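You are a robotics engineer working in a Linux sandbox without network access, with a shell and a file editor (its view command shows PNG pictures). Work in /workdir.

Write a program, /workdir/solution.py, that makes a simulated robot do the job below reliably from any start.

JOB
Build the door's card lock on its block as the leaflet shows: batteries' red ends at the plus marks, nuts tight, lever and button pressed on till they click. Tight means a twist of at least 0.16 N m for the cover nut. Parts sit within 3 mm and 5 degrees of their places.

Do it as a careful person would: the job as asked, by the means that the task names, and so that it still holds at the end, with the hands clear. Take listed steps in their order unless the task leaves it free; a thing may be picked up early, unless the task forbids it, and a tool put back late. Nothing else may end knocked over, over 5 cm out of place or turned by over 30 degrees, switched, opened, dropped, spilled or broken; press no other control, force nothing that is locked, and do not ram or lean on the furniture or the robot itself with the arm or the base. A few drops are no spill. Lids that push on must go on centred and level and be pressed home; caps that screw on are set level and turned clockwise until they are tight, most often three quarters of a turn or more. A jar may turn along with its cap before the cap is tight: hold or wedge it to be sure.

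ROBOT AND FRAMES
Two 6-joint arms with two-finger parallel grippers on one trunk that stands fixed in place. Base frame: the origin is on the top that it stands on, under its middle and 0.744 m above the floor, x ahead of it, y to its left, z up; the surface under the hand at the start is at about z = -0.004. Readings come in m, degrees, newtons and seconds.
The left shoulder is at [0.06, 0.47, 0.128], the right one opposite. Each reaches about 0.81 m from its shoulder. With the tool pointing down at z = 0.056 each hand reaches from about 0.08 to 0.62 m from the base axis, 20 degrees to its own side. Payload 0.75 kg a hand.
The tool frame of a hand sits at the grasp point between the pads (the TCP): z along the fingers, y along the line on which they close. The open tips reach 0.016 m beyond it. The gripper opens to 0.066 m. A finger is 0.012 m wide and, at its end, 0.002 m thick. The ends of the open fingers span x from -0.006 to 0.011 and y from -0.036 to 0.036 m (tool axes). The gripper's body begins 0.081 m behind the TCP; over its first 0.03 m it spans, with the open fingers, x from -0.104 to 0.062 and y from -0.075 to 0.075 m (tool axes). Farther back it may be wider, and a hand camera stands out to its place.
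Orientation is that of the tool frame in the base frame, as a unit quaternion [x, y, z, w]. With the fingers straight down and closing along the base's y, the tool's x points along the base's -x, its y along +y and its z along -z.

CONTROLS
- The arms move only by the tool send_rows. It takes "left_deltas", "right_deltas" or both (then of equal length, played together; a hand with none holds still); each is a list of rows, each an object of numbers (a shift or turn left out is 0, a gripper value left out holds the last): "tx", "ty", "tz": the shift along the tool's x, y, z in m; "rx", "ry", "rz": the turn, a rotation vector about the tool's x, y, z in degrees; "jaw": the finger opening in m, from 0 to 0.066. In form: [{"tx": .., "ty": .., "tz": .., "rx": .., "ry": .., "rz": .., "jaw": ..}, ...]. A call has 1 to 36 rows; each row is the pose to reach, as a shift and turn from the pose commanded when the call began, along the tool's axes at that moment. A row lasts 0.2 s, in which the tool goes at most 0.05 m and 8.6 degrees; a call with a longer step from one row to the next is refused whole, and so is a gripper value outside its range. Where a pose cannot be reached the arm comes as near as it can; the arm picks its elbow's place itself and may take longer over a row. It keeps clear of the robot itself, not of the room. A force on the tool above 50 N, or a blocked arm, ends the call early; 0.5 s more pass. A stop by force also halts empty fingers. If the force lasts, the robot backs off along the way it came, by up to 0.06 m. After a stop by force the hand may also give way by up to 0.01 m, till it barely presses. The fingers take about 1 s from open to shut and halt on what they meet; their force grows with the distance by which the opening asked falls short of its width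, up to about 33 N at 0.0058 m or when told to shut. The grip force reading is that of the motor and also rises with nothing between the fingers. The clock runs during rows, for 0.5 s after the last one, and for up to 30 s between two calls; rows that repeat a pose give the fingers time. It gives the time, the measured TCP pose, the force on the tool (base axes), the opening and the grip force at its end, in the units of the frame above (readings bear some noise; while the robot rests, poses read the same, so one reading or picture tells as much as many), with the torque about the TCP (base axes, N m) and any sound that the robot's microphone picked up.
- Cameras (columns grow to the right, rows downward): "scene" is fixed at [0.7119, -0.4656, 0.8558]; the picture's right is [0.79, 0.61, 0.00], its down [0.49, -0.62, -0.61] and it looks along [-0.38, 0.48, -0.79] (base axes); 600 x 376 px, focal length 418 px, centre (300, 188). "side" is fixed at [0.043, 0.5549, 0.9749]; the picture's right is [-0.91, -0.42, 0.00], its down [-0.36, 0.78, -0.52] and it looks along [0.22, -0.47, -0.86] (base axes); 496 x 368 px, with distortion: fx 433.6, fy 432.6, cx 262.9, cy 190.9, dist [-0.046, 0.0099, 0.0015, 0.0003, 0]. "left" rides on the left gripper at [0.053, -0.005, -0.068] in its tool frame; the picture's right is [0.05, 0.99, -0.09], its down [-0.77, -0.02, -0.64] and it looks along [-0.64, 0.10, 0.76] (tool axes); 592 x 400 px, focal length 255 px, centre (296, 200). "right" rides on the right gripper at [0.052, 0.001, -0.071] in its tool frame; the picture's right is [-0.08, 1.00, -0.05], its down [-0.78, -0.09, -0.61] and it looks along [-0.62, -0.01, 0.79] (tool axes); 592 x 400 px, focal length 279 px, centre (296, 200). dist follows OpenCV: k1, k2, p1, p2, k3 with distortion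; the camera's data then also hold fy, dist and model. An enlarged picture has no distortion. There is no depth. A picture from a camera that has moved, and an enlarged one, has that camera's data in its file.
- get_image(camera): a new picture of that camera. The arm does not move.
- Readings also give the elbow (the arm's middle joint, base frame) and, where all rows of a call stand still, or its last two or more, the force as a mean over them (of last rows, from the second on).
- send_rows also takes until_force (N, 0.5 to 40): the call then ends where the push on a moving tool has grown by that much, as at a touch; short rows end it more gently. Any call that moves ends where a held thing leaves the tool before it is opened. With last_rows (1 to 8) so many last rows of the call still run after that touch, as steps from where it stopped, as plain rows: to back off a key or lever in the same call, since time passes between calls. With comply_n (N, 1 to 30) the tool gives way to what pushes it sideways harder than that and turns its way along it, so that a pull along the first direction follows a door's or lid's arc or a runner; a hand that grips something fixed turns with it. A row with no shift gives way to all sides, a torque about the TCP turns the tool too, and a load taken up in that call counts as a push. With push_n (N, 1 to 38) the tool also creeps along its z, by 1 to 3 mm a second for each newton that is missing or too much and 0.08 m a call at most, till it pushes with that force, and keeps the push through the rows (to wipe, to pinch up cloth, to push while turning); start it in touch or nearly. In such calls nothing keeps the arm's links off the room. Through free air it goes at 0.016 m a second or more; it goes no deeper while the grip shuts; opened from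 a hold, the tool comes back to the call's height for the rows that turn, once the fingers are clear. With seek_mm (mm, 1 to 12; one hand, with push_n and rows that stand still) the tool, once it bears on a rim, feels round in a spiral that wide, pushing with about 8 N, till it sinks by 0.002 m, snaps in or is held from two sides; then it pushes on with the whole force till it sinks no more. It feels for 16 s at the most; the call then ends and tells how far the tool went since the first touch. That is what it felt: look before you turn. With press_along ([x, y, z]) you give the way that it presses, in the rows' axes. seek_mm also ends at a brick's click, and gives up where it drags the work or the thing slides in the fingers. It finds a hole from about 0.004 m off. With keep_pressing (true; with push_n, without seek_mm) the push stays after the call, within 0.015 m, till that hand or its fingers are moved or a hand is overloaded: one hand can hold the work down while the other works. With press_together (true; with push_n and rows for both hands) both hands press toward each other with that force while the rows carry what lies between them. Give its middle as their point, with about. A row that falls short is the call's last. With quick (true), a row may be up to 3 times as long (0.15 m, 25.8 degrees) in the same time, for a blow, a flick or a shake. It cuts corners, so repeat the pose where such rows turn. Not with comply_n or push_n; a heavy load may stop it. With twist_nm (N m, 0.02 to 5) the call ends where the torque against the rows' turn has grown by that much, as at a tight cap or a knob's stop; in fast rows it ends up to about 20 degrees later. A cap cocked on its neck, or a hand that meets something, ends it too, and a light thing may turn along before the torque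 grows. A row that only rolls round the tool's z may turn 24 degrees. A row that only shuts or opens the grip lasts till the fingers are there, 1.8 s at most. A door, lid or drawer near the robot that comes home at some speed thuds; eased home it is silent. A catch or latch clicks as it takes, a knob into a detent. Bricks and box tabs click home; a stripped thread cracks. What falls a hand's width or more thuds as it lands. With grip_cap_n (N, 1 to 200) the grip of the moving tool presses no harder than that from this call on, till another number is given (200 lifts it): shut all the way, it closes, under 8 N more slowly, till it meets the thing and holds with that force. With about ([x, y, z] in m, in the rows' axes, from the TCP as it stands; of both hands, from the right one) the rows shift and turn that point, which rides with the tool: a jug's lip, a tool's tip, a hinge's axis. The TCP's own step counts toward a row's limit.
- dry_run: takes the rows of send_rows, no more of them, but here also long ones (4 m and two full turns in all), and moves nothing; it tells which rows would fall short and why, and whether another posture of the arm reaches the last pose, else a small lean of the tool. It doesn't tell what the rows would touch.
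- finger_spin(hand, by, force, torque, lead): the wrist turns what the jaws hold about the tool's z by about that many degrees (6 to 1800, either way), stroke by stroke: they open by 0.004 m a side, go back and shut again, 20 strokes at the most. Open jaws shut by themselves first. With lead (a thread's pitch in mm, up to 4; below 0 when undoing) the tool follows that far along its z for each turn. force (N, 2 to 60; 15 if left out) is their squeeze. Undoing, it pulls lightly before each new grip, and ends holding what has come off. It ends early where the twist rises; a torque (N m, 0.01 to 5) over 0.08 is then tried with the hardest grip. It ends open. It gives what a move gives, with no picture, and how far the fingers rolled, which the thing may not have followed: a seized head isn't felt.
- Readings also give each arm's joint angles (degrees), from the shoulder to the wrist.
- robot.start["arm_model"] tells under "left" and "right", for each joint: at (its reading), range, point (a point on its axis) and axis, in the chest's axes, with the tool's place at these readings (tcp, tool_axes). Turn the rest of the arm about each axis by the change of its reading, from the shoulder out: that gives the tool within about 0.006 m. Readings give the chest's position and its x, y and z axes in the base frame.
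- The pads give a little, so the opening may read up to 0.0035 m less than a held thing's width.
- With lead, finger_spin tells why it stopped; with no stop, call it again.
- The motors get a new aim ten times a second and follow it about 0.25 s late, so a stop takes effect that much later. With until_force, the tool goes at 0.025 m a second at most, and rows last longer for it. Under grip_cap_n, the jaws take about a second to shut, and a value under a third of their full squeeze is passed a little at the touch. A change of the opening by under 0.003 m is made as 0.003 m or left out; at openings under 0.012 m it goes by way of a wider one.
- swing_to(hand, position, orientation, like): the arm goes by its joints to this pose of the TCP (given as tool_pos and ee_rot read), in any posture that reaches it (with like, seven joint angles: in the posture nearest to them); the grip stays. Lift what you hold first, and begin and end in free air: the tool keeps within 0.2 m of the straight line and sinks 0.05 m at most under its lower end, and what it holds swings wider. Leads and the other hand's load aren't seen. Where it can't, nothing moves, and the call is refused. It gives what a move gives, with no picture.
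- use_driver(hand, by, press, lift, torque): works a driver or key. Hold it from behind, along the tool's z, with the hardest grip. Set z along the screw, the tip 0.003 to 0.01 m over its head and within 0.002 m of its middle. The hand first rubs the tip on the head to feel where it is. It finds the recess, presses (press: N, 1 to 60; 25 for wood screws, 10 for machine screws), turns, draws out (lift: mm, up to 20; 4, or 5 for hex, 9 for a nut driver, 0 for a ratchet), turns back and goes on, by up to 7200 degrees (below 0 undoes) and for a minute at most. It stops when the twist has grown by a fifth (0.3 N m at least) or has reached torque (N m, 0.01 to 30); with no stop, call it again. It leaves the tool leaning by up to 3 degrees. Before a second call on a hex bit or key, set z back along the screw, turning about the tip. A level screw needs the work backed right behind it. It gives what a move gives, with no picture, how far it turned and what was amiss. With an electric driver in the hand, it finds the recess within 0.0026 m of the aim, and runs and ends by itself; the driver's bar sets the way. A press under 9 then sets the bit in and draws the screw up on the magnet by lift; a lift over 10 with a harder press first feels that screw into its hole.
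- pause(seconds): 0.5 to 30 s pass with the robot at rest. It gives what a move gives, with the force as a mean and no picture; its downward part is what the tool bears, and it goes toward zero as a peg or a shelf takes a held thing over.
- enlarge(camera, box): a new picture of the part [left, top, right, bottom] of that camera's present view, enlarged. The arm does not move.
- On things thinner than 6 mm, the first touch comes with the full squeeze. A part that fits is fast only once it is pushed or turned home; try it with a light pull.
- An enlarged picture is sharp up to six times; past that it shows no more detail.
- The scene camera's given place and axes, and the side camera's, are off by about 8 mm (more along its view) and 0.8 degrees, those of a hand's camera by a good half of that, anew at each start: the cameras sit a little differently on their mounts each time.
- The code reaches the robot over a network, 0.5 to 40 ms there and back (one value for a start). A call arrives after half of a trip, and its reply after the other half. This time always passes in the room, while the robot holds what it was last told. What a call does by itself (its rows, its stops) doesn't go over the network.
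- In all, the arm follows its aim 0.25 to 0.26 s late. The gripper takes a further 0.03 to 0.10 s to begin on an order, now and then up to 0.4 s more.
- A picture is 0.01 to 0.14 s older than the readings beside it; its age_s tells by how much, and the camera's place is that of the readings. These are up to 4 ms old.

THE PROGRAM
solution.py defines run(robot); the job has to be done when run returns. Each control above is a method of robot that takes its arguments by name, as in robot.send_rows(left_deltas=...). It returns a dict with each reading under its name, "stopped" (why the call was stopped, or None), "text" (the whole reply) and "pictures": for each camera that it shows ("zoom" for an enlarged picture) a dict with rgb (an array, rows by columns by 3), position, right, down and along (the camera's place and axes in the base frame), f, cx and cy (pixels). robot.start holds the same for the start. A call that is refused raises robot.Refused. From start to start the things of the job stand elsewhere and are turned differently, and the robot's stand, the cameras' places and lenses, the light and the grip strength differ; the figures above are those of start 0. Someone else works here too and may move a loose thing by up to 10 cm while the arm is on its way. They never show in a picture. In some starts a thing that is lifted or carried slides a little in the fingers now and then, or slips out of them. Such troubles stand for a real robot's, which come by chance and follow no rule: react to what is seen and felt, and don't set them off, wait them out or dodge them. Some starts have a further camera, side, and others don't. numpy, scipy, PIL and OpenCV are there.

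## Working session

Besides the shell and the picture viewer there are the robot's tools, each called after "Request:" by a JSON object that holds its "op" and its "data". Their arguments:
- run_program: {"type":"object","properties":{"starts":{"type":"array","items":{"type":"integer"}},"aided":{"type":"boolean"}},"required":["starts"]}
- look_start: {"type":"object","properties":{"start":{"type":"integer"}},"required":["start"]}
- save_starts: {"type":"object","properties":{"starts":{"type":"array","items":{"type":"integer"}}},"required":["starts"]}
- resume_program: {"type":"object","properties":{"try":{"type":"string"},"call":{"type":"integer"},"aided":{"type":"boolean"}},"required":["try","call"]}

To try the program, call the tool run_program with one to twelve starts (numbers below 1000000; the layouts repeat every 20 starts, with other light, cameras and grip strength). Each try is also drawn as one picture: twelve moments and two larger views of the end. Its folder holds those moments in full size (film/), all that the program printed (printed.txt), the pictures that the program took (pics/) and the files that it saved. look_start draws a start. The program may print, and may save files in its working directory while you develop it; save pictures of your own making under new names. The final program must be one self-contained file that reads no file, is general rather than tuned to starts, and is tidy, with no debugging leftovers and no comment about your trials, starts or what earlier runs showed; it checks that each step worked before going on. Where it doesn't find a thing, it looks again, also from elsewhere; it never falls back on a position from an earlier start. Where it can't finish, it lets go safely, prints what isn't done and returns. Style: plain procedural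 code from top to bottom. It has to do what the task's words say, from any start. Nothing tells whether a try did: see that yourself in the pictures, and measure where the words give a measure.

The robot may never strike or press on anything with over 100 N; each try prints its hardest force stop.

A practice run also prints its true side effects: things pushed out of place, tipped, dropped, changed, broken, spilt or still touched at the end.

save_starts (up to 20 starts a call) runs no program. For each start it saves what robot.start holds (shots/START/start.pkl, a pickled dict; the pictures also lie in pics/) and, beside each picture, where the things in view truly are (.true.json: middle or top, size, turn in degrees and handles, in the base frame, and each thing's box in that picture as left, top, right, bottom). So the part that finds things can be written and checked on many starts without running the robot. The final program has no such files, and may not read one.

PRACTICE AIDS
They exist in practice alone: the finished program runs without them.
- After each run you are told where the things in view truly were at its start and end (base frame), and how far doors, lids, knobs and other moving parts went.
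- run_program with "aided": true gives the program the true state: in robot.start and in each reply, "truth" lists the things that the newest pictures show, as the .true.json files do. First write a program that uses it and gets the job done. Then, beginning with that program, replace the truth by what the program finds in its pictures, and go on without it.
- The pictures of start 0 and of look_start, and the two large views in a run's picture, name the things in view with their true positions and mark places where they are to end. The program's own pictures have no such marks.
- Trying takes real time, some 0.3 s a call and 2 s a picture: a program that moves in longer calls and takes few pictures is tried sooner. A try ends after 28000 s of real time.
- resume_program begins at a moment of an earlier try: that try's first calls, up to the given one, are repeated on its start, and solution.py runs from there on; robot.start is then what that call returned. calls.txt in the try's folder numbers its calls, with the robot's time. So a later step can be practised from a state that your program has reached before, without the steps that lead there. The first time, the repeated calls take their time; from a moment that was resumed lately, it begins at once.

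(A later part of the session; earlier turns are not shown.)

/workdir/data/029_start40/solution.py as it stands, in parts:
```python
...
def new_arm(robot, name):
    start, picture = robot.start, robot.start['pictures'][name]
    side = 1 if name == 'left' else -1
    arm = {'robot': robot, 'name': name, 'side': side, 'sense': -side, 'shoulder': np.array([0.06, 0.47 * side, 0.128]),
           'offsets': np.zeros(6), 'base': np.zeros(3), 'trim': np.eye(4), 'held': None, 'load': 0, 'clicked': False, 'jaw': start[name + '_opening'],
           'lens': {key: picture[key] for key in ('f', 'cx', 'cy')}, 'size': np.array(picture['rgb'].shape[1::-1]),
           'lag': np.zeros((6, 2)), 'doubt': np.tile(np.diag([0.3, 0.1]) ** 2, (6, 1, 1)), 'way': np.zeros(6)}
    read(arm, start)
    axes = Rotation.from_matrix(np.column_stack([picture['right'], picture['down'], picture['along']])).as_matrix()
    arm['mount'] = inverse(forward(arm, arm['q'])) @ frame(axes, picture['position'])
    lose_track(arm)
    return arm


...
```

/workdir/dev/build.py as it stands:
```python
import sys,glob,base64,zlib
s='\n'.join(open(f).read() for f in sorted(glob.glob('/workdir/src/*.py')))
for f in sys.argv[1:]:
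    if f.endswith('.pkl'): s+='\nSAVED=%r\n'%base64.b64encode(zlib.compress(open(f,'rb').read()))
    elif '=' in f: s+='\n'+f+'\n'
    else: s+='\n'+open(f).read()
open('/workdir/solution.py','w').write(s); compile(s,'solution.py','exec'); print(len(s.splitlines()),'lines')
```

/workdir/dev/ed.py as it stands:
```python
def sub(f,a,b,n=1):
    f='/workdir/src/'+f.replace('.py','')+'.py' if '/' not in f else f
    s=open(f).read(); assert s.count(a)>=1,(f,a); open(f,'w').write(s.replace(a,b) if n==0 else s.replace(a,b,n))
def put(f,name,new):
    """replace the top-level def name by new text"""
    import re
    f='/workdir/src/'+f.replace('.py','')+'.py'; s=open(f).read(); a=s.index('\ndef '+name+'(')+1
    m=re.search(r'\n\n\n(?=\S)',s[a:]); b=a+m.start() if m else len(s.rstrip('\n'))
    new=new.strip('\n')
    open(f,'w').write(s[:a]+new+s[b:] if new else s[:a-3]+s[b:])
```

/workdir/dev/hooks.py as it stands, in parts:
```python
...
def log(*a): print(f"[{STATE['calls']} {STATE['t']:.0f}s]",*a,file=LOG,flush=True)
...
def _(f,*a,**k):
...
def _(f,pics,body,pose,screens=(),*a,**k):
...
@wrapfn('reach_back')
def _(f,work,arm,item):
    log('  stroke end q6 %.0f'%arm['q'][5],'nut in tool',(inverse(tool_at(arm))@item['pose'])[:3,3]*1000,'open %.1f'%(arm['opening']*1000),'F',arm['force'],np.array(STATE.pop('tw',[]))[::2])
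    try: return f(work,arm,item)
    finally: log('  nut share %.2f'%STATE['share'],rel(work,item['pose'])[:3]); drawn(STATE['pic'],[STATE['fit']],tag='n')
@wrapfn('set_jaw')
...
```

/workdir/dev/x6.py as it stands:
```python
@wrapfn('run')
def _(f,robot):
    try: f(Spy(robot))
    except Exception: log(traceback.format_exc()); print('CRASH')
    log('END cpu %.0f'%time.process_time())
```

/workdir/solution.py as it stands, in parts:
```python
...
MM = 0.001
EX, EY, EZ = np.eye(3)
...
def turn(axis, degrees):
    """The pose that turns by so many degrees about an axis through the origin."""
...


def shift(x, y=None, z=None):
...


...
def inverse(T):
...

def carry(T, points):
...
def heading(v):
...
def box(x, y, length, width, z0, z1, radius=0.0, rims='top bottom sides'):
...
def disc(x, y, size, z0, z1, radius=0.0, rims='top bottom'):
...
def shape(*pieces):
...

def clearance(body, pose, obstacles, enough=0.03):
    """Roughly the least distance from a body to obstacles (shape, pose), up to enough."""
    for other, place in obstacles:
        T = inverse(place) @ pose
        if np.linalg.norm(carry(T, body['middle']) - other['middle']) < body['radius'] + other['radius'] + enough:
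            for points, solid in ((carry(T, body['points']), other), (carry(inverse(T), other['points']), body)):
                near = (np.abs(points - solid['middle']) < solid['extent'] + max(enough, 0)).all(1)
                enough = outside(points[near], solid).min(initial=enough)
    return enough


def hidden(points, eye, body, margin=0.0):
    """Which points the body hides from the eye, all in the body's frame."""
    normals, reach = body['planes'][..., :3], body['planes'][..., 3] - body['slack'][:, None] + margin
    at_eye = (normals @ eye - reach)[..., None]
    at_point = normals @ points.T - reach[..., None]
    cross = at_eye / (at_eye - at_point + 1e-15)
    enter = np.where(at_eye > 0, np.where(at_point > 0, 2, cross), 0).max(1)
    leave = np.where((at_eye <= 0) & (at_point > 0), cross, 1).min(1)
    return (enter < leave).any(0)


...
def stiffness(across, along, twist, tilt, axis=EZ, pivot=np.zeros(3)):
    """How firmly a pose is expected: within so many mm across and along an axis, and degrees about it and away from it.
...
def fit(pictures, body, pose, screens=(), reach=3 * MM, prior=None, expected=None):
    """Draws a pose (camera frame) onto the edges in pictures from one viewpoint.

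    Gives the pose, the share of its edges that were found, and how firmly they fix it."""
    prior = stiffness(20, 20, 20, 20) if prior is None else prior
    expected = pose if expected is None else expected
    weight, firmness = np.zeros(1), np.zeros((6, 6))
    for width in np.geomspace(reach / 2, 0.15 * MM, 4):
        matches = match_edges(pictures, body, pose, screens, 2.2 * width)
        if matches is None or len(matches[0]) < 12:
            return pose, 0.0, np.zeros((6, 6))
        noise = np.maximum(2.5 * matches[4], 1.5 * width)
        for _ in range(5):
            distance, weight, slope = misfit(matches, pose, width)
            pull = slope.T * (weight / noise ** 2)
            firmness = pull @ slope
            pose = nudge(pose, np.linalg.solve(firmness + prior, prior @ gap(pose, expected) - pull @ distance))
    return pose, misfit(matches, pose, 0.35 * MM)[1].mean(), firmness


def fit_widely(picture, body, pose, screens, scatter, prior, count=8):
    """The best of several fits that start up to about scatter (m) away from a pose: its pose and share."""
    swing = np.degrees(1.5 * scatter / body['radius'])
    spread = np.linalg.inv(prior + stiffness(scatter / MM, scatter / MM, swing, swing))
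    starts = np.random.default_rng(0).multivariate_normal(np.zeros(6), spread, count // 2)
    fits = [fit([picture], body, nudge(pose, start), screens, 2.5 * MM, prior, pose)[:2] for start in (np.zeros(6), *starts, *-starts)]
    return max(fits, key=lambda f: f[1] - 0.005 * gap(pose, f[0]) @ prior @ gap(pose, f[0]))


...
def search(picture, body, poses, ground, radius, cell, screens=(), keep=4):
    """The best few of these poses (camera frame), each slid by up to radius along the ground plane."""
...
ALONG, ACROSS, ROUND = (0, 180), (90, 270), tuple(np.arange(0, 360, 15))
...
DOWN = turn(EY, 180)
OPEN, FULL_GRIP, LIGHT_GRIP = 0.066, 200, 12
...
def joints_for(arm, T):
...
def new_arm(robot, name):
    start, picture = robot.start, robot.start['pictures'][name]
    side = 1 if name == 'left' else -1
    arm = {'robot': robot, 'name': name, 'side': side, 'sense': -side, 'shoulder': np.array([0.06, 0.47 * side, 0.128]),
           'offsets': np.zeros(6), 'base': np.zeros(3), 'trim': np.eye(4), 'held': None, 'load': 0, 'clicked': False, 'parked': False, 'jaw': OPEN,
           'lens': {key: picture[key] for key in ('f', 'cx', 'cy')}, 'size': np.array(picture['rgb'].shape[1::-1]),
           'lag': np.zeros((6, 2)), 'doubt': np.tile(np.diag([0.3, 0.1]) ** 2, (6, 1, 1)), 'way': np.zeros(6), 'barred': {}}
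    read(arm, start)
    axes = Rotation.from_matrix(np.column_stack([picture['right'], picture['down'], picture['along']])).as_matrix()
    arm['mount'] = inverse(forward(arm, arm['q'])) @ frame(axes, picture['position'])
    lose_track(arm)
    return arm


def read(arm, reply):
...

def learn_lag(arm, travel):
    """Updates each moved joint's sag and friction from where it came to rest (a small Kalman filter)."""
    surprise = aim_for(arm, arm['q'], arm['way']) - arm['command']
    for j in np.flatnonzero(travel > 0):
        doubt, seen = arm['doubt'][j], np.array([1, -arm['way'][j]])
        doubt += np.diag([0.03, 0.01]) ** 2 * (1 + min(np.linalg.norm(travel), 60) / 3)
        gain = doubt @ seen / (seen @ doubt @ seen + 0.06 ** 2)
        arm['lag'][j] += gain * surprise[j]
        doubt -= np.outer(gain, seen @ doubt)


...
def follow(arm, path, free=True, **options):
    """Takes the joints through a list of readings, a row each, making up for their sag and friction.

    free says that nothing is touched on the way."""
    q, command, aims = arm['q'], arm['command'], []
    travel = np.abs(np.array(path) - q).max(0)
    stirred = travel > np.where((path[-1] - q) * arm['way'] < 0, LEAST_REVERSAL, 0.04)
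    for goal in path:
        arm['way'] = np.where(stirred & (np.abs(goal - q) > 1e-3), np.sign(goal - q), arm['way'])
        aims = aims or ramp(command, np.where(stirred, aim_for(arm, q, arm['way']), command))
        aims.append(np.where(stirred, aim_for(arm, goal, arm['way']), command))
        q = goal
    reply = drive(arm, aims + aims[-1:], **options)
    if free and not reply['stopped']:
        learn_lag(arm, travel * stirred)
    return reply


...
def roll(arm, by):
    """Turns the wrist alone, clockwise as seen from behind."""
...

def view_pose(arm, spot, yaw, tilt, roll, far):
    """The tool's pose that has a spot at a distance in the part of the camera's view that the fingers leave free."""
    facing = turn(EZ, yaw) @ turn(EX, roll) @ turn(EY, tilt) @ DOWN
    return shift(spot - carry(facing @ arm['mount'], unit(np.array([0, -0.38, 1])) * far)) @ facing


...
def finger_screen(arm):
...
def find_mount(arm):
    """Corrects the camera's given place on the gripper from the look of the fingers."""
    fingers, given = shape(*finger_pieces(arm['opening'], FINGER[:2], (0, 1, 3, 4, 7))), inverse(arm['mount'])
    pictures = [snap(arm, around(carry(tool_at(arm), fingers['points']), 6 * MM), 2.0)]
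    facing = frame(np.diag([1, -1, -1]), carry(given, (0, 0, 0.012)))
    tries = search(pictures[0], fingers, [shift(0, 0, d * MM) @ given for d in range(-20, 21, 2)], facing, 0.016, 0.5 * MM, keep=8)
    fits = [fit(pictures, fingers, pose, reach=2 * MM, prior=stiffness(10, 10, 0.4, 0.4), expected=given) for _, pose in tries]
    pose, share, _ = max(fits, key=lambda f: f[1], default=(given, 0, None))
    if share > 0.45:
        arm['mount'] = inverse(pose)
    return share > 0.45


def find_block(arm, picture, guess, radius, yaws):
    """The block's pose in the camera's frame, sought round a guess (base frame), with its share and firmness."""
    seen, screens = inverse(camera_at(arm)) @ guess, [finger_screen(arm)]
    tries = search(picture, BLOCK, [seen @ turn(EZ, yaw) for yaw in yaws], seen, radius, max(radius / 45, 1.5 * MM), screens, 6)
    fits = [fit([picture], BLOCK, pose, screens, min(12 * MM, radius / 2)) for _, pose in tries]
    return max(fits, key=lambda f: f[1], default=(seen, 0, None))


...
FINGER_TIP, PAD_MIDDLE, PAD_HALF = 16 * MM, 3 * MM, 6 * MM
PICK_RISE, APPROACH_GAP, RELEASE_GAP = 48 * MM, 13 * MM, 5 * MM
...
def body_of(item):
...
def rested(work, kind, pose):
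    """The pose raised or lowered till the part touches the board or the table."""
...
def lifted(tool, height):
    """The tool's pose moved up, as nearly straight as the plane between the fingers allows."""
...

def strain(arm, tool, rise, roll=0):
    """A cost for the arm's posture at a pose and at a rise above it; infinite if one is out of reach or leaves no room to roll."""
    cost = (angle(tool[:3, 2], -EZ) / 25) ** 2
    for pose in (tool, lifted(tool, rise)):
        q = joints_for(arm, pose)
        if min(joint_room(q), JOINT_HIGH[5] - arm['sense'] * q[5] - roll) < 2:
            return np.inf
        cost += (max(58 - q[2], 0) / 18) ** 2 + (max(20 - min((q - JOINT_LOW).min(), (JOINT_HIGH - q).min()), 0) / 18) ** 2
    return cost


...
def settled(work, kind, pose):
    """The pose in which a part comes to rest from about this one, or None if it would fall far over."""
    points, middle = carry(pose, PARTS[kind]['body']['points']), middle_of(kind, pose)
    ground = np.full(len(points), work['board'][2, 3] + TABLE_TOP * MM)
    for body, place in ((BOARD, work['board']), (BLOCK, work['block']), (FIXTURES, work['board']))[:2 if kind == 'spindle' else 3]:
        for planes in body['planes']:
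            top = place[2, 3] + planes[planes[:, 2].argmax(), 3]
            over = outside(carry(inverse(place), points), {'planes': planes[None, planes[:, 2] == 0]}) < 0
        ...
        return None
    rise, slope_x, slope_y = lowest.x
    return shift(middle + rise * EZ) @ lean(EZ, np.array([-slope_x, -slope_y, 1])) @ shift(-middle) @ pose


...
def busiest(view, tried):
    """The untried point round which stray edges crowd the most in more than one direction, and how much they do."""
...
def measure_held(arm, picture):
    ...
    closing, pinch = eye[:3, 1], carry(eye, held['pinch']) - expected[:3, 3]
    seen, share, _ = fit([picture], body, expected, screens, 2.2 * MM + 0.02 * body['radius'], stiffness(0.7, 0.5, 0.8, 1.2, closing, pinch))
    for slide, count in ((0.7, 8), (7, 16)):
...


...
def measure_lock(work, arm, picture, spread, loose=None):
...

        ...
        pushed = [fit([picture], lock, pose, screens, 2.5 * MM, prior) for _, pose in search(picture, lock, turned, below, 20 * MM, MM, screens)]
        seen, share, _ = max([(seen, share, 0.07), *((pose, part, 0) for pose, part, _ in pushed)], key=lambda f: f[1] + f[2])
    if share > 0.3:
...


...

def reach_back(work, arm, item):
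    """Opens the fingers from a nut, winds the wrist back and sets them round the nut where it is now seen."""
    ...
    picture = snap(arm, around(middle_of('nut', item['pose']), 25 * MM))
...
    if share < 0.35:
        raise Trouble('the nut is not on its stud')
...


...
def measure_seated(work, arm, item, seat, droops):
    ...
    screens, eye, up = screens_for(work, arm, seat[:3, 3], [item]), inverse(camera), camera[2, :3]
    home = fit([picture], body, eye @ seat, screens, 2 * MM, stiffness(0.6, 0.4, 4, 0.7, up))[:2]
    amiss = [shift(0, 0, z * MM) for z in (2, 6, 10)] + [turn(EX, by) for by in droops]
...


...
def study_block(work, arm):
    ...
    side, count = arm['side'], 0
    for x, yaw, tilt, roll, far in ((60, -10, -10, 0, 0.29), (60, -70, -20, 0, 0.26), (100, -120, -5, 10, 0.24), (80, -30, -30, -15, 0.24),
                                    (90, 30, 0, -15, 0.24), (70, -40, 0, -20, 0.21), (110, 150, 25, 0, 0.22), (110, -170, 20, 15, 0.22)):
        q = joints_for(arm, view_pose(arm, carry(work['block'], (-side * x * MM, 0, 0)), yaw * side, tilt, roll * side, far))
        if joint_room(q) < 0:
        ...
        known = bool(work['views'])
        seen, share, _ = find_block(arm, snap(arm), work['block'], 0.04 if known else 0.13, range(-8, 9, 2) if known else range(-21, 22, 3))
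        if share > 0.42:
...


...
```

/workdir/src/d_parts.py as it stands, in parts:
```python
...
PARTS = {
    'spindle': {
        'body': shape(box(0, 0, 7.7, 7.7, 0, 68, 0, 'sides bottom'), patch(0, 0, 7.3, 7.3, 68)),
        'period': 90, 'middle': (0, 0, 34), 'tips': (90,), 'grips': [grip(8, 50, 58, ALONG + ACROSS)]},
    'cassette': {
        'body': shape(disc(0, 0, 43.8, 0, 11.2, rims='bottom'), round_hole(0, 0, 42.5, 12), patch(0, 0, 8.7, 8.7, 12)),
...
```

```bash
cd /workdir && cat > /tmp/e1.py <<'EOF'
exec(open('/workdir/dev/ed.py').read())
import re
f='/workdir/src/d_parts.py'; s=open(f).read(); s=re.sub(r'\bgrip\(','new_grip(',s); s=re.sub(r'\bstep\(','new_step(',s); open(f,'w').write(s)
sub('b_shape',"""def clearance(body, pose, obstacles, enough=0.03):
    \"\"\"Roughly the least distance from a body to obstacles (shape, pose), up to enough.\"\"\"
    for other, place in obstacles:""","""def clearance(body, pose, things, enough=0.03):
    \"\"\"Roughly the least distance from a body to some things (shape, pose), up to enough.\"\"\"
    for other, place in things:""")
sub('b_shape',"    enter = np.where","    way_in = np.where"); sub('b_shape',"    leave = np.where","    way_out = np.where"); sub('b_shape',"(enter < leave)","(way_in < way_out)")
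# fit: two results
sub('c_fit',"""viewpoint.

    Gives the pose, the share of its edges that were found, and how firmly they fix it.\"\"\"""","""viewpoint.  Gives it, and the share of its edges that were found.\"\"\"""")
sub('c_fit',"    weight, firmness = np.zeros(1), np.zeros((6, 6))\n","")
sub('c_fit',"return pose, 0.0, np.zeros((6, 6))","return pose, 0.0")
sub('c_fit',"            firmness = pull @ slope\n",""); sub('c_fit',"solve(firmness + prior","solve(pull @ slope + prior")
sub('c_fit',"[1].mean(), firmness","[1].mean()")
sub('c_fit',"prior, pose)[:2] for","prior, pose) for")
sub('f_look',"""    pose, share, _ = max(fits, key=lambda f: f[1], default=(given, 0, None))""","""    pose, share = max(fits, key=lambda f: f[1], default=(given, 0))""")
sub('f_look',"    return share > 0.45\n","")
sub('f_look',"with its share and firmness","with the share of its edges that were found"); sub('f_look',"default=(seen, 0, None)","default=(seen, 0)")
sub('f_look',"def view_pose(arm, spot, yaw, tilt, roll, far)","def view_pose(arm, spot, yaw, tilt, bank, far)"); sub('f_look',"turn(EX, roll)","turn(EX, bank)")
sub('j_start',"tilt, roll, far in","tilt, bank, far in"); sub('j_start',"roll * side","bank * side"); sub('j_start',"seen, share, _ = find_block","seen, share = find_block")
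sub('i_work',"seen, share, _ = fit(","seen, share = fit(",0)
sub('i_work',"for pose, part, _ in pushed","for pose, part in pushed")
sub('i_work',"""    seen, share, _ = max((fit([picture], body_of(item), inverse(camera) @ item['pose'] @ twin, [finger_screen(arm)], 3 * MM,
                              stiffness(3, 1, 10, 0.3, camera[2, :3])) for twin in (np.eye(4), *PARTS['nut']['twins'])), key=lambda f: f[1])
""","""    poses = [inverse(camera) @ item['pose'] @ twin for twin in (np.eye(4), *PARTS['nut']['twins'])]
    fits = [fit([picture], body_of(item), pose, [finger_screen(arm)], 3 * MM, stiffness(3, 1, 10, 0.3, camera[2, :3])) for pose in poses]
    seen, share = max(fits, key=lambda f: f[1])
""")
sub('i_work',"0.7, up))[:2]","0.7, up))")
sub('i_work',"reach_back(work, arm, item)","reach_back(arm, item)",0)
sub('e_arm',"def learn_lag(arm, travel)","def learn_lag(arm, moves)"); sub('e_arm',"flatnonzero(travel > 0)","flatnonzero(moves > 0)"); sub('e_arm',"norm(travel), 60","norm(moves), 60")
sub('e_arm',"    travel = np.abs","    moves = np.abs"); sub('e_arm',"stirred = travel >","stirred = moves >"); sub('e_arm',"travel * stirred","moves * stirred")
sub('g_plan','''def strain(arm, tool, rise, roll=0):
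    """A cost for the arm's posture at a pose and at a rise above it; infinite if one is out of reach or leaves no room to roll."""''','''def strain(arm, tool, height, to_roll=0):
    """A cost for the arm's posture at a pose and at a height above it; infinite if one is out of reach or leaves no room to roll."""''')
sub('g_plan',"lifted(tool, rise))","lifted(tool, height))"); sub('g_plan',"q[5] - roll)","q[5] - to_roll)")
sub('h_find',"rise, slope_x, slope_y = lowest.x","up, slope_x, slope_y = lowest.x"); sub('h_find',"middle + rise * EZ","middle + up * EZ")
H='/workdir/dev/hooks.py'
sub(H,"""def _(f,work,arm,item):
    log('  stroke""","""def _(f,arm,item):
    work=STATE['work']; log('  stroke"""); sub(H,"    try: return f(work,arm,item)\n    finally: log('  nut","    try: return f(arm,item)\n    finally: log('  nut")
EOF
python3 /tmp/e1.py; python3 dev/build.py; grep -n "fit(" solution.py | cut -c1-140;  awk 'length($0)>140 {print NR": "length($0)": "$0}' solution.py
```

```text
2190 lines
341:def misfit(matches, pose, width):
365:def fit(pictures, body, pose, screens=(), reach=3 * MM, prior=None, expected=None):
375:            distance, weight, slope = misfit(matches, pose, width)
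378:    return pose, misfit(matches, pose, 0.35 * MM)[1].mean()
386:    fits = [fit([picture], body, nudge(pose, start), screens, 2.5 * MM, prior, pose) for start in (np.zeros(6), *starts, *-starts)]
399:    shares = misfit(matches, pose, 0.35 * MM)[1] @ facing / (facing.sum(0) + 0.01)
987:    fits = [fit(pictures, fingers, pose, reach=2 * MM, prior=stiffness(10, 10, 0.4, 0.4), expected=given) for _, pose in tries]
997:    fits = [fit([picture], BLOCK, pose, screens, min(12 * MM, radius / 2)) for _, pose in tries]
1398:    seen = fit([picture], body, seen, screens, reach, stiffness(10, 1.5, 15, tilt, camera[2, :3], seen[:3, :3] @ body['middle']))[0]
1693:    seen, share = fit([picture], body, expected, screens, 2.2 * MM + 0.02 * body['radius'], stiffness(0.7, 0.5, 0.8, 1.2, closing, pinc
1719:    seen, share = fit([picture], lock, expected, screens, (1 + spread) * MM, prior)
1723:        pushed = [fit([picture], lock, pose, screens, 2.5 * MM, prior) for _, pose in search(picture, lock, turned, below, 20 * MM, MM,
1778:    fits = [fit([picture], body, pose, screens, 2.5 * MM, stiffness(1.5, 1.5, 5, 5))[0] for pose in poses]
1969:    fits = [fit([picture], body_of(item), pose, [finger_screen(arm)], 3 * MM, stiffness(3, 1, 10, 0.3, camera[2, :3])) for pose in pose
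2008:    home = fit([picture], body, eye @ seat, screens, 2 * MM, stiffness(0.6, 0.4, 4, 0.7, up))
497: 156: LEAFLET = shape(*[moved(piece, shift(0, 110 * MM, TABLE_TOP * MM) @ turn(EX, -30)) for piece in (box(0, 6, 426, 12, 0, 302), box(0, 60, 330, 120, 0, 302))])
498: 159: ROBOT_FEET = shape(disc(0, 0, 116, -20, 10), disc(0, 0, 106, 0, 52), box(0, 0, 76, 76, 0, 110), disc(-15, 0, 70, 110, 200), *[p for y in (470, -470) for p in (
539: 141:     """A way to hold a part: the fingers close at these yaws, on a line that slopes by cant, bear on it at this height and reach down to low.
565: 157:         'period': 90, 'twins': swivels(22.5, 45, 67.5), 'middle': (0, 0, 6), 'overhangs': (16, 24, 32), 'weight': 0.8, 'grips': [new_grip(44, 2, 7, ROUND)]},
576: 143:         'period': 180, 'middle': (0, 0, 10.5), 'overhangs': (18, 30), 'grips': [new_grip(19, 11, 14.5, ALONG), new_grip(22, 8, 13.5, ACROSS)]},
590: 144:                   *[new_grip(14, 2.5 + abs(cant) / 12, 7, ALONG, x, fits=False, cant=cant) for x in (-18, 18) for cant in (0, 7, -7, 14, -14)]],
599: 156:         'body': lever_shape(), 'period': 360, 'middle': (0, -39.5, 18), 'tips': (8, 16, 23), 'weight': 1.5, 'grips': [new_grip(22, 23, 29, ACROSS, 0, -16)],
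609: 147: HUES = {'red': (0.6, 0.15, 0.25), 'brass': (0.52, 0.4, 0.08), 'blue': (0.15, 0.29, 0.56), 'plain': (0.35, 0.31, 0.34), 'green': (0.23, 0.51, 0.26)}
651: 141:     """A step of the leaflet: where the part's foot ends up (mm), how far above that it meets its pin or hole, and how hard it is pressed."""
669: 141:     new_step('lever', SPINDLE_X, 0, COVER_TOP, 39 - SPINDLE_DEPTH, on='spindle', clicks=True, faint=True, droops=(4, 8), forces=(3, 10, 16)),
748: 147:            'offsets': np.zeros(6), 'base': np.zeros(3), 'trim': np.eye(4), 'held': None, 'load': 0, 'clicked': False, 'parked': False, 'jaw': OPEN,
1137: 145:     leaning = [(1 + (by / 16) ** 2, rested(work, item['kind'], pose @ turn(hold[:3, 1], by))) for pose in turned for by in goal.get('leans', ())]
1145: 171:     return cheapest([(cost + strain(arm, pose @ hold, goal['hover'], goal.get('roll', 0)), functools.partial(squeeze, arm, pose @ hold, width + RELEASE_GAP, things), pose)
1161: 153:                 holds.append((strain(arm, start @ hold, PICK_RISE) + 4 * failures, coming, (tilt, yaw % period, number, arm['name']), (arm, grip, hold)))
1184: 153:     places = sorted(((x, y) for x in np.arange(0.13, 0.36, 0.015) for y in np.arange(-0.12, 0.121, 0.03)), key=lambda p: np.hypot(p[0] - 0.24, p[1] / 2))
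1190: 147:                 if len(found) < count and all(np.linalg.norm((x + ahead, y + aside) - carry(other, body['middle'])[:2]) > 0.05 for other in found):
1510: 143:     fits = [look_for(work, view['picture'], camera, 'spindle', spot, (12 if beside else 4) * MM, screens) for beside, spot in enumerate(spots)]
1521: 147:             (crowd, point), view = max(((busiest(view, view['tried'].setdefault(small, [])), view) for view in views), key=lambda pair: pair[0][0])
1566: 153:         if other['pose'] is None or other['step'] or other['kind'] == item['kind'] or not 0.7 < body_of(other)['radius'] / body_of(item)['radius'] < 1.4:
1688: 145:     """Updates the pose of the part in the fingers from a picture.  That it has swung or slid is believed only where that fits clearly better."""
1723: 145:         pushed = [fit([picture], lock, pose, screens, 2.5 * MM, prior) for _, pose in search(picture, lock, turned, below, 20 * MM, MM, screens)]
1880: 142:     """Presses harder and harder, till something clicks, the tool is within so much of a pose's height or the force reads most, and eases off.
1899: 144:     """The handiest arm for pressing on a part that is on the lock, and its tool's poses with the fingertips on each spot, once that is home."""
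1904: 146:         facing = turn(EZ, heading(item['pose'][:3, 0]) + yaw) @ turn(EY, tilt) @ DOWN @ shift(5 * MM * np.sign(tilt) - PAD_MIDDLE, 0, -FINGER_TIP)
1906: 145:         effort = max(strain(arm, pose, 35 * MM) for pose in poses) + np.abs(joints_for(arm, poses[0]) - arm['q']).max() / 200 + 2 * arm['parked']
2010: 145:     other = max((fit_widely(picture, body, eye @ seat @ off, screens, 2 * MM, stiffness(1.2, 3, 6, 4, up)) for off in amiss), key=lambda f: f[1])
2175: 144:     work = {'arms': {name: new_arm(robot, name) for name in ('left', 'right')}, 'views': [], 'failed holds': [], 'block': about, 'board': about,
```

```bash
cd /workdir && cat > /tmp/e1.py <<'EOF'
exec(open('/workdir/dev/ed.py').read())
sub('d_parts',"@ turn(EX, -30)) for piece in (box","@ turn(EX, -30))\n                  for piece in (box")
sub('d_parts',"""ROBOT_FEET = shape(disc(0, 0, 116, -20, 10), disc(0, 0, 106, 0, 52), box(0, 0, 76, 76, 0, 110), disc(-15, 0, 70, 110, 200), *[p for y in (470, -470) for p in (
    box(60, y, 218, 218, -20, 2), disc(60, y, 218, 0, 14), disc(60, y, 136, 0, 75), disc(60, y, 116, 75, 170))])""","""ROBOT_FEET = shape(
    disc(0, 0, 116, -20, 10), disc(0, 0, 106, 0, 52), box(0, 0, 76, 76, 0, 110), disc(-15, 0, 70, 110, 200),
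    *[p for y in (470, -470)
      for p in (box(60, y, 218, 218, -20, 2), disc(60, y, 218, 0, 14), disc(60, y, 136, 0, 75), disc(60, y, 116, 75, 170))])""")
sub('d_parts',"'weight': 0.8, 'grips'","'weight': 0.8,\n        'grips'")
sub('d_parts',"'overhangs': (18, 30), 'grips'","'overhangs': (18, 30),\n        'grips'")
sub('d_parts',"x, fits=False, cant=cant) for x in","x, fits=False, cant=cant)\n                    for x in")
sub('d_parts',"""'weight': 1.5, 'grips': [new_grip(22, 23, 29, ACROSS, 0, -16)],
        'release gap'""","""'weight': 1.5,
        'grips': [new_grip(22, 23, 29, ACROSS, 0, -16)], 'release gap'""")
sub('d_parts',"bear on it at this height and reach down to low.","bear on it at a height and reach down to low.")
sub('d_parts',"0.29, 0.56), 'plain'","0.29, 0.56),\n        'plain'")
sub('d_parts',"where the part's foot ends up (mm), how far above that it meets its pin or hole, and how hard it is pressed.","where the part's foot ends up (mm), how far above that it meets its pin or hole, how hard it is pressed.")
sub('e_arm',"'load': 0, 'clicked': False, 'parked': False, 'jaw': OPEN,\n           'lens'","'load': 0, 'jaw': OPEN,\n           'clicked': False, 'parked': False, 'barred': {},\n           'lens'")
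sub('e_arm',"'way': np.zeros(6), 'barred': {}}","'way': np.zeros(6)}")
sub('g_plan',"pose @ turn(hold[:3, 1], by))) for pose in turned","pose @ turn(hold[:3, 1], by)))\n               for pose in turned")
sub('g_plan',"goal.get('roll', 0)), functools.partial","goal.get('roll', 0)),\n                      functools.partial")
sub('g_plan',"""                holds.append((strain(arm, start @ hold, PICK_RISE) + 4 * failures, coming, (tilt, yaw % period, number, arm['name']), (arm, grip, hold)))""",
"""                name = (tilt, yaw % period, number, arm['name'])
                holds.append((strain(arm, start @ hold, PICK_RISE) + 4 * failures, coming, name, (arm, grip, hold)))""")
sub('g_plan',"sorted(((x, y) for x in np.arange(0.13, 0.36, 0.015) for y in np.arange(-0.12, 0.121, 0.03)), key","sorted(itertools.product(np.arange(0.13, 0.36, 0.015), np.arange(-0.12, 0.121, 0.03)),\n                    key")
sub('g_plan',"""                if len(found) < count and all(np.linalg.norm((x + ahead, y + aside) - carry(other, body['middle'])[:2]) > 0.05 for other in found):
                    pose = rested(work, kind, shift(x + ahead, y + aside, 0) @""","""                place = (x + ahead, y + aside)
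                if len(found) < count and all(np.linalg.norm(place - carry(other, body['middle'])[:2]) > 0.05 for other in found):
                    pose = rested(work, kind, shift(*place, 0) @""")
sub('h_find',"* MM, screens) for beside, spot","* MM, screens)\n            for beside, spot")
sub('h_find',"""            (crowd, point), view = max(((busiest(view, view['tried'].setdefault(small, [])), view) for view in views), key=lambda pair: pair[0][0])
""","""            crowds = [(*busiest(view, view['tried'].setdefault(small, [])), view) for view in views]
            crowd, point, view = max(crowds, key=lambda entry: entry[0])
""")
sub('h_find',"""        if other['pose'] is None or other['step'] or other['kind'] == item['kind'] or not 0.7 < body_of(other)['radius'] / body_of(item)['radius'] < 1.4:
""","""        alike = other['kind'] != item['kind'] and 0.7 < body_of(other)['radius'] / body_of(item)['radius'] < 1.4
        if other['pose'] is None or other['step'] or not alike:
""")
sub('i_work',"""from a picture.  That it has swung or slid is believed only where that fits clearly better.""","""from a picture.

    That it has swung or slid is believed only where that fits clearly better.""")
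sub('i_work',"""        pushed = [fit([picture], lock, pose, screens, 2.5 * MM, prior) for _, pose in search(picture, lock, turned, below, 20 * MM, MM, screens)]
""","""        tries = search(picture, lock, turned, below, 20 * MM, MM, screens)
        pushed = [fit([picture], lock, pose, screens, 2.5 * MM, prior) for _, pose in tries]
""")
sub('i_work',"""Presses harder and harder, till something clicks, the tool is within so much of a pose's height or the force reads most, and eases off.

    Gives how high""","""Presses harder and harder, till something clicks, the tool is within so much of a pose's height or the force reads most.

    Then eases off, and gives how high""")
sub('i_work',"The handiest arm for pressing on a part that is on the lock, and its tool's poses with the fingertips on each spot, once that is home.","The handiest arm for pressing a part home, and its tool's poses with the fingertips on each of the part's spots once it is there.")
sub('i_work',"""        facing = turn(EZ, heading(item['pose'][:3, 0]) + yaw) @ turn(EY, tilt) @ DOWN @ shift(5 * MM * np.sign(tilt) - PAD_MIDDLE, 0, -FINGER_TIP)
        poses = [shift(spot) @ facing for spot in spots]
        effort = max(strain(arm, pose, 35 * MM) for pose in poses) + np.abs(joints_for(arm, poses[0]) - arm['q']).max() / 200 + 2 * arm['parked']
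""","""        facing = turn(EZ, heading(item['pose'][:3, 0]) + yaw) @ turn(EY, tilt) @ DOWN
        poses = [shift(spot) @ facing @ shift(5 * MM * np.sign(tilt) - PAD_MIDDLE, 0, -FINGER_TIP) for spot in spots]
        way = np.abs(joints_for(arm, poses[0]) - arm['q']).max() / 200 + 2 * arm['parked']
        effort = max(strain(arm, pose, 35 * MM) for pose in poses) + way
""")
sub('i_work',"""    other = max((fit_widely(picture, body, eye @ seat @ off, screens, 2 * MM, stiffness(1.2, 3, 6, 4, up)) for off in amiss), key=lambda f: f[1])
""","""    others = [fit_widely(picture, body, eye @ seat @ off, screens, 2 * MM, stiffness(1.2, 3, 6, 4, up)) for off in amiss]
    other = max(others, key=lambda f: f[1])
""")
sub('j_start',"'views': [], 'failed holds': [], 'block': about, 'board': about,","'block': about, 'board': about,\n            'views': [], 'holds': [], 'failed holds': [],")
EOF
python3 /tmp/e1.py; python3 dev/build.py; awk 'length($0)>140 {print NR": "length($0)": "$0}' solution.py; cp -r src src_tidy1; python3 dev/build.py dev/hooks.py dev/x6.py ATTEMPTS=6 && python3 -c "import solution"
```

```text
2212 lines
676: 141:     new_step('lever', SPINDLE_X, 0, COVER_TOP, 39 - SPINDLE_DEPTH, on='spindle', clicks=True, faint=True, droops=(4, 8), forces=(3, 10, 16)),
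2351 lines
```

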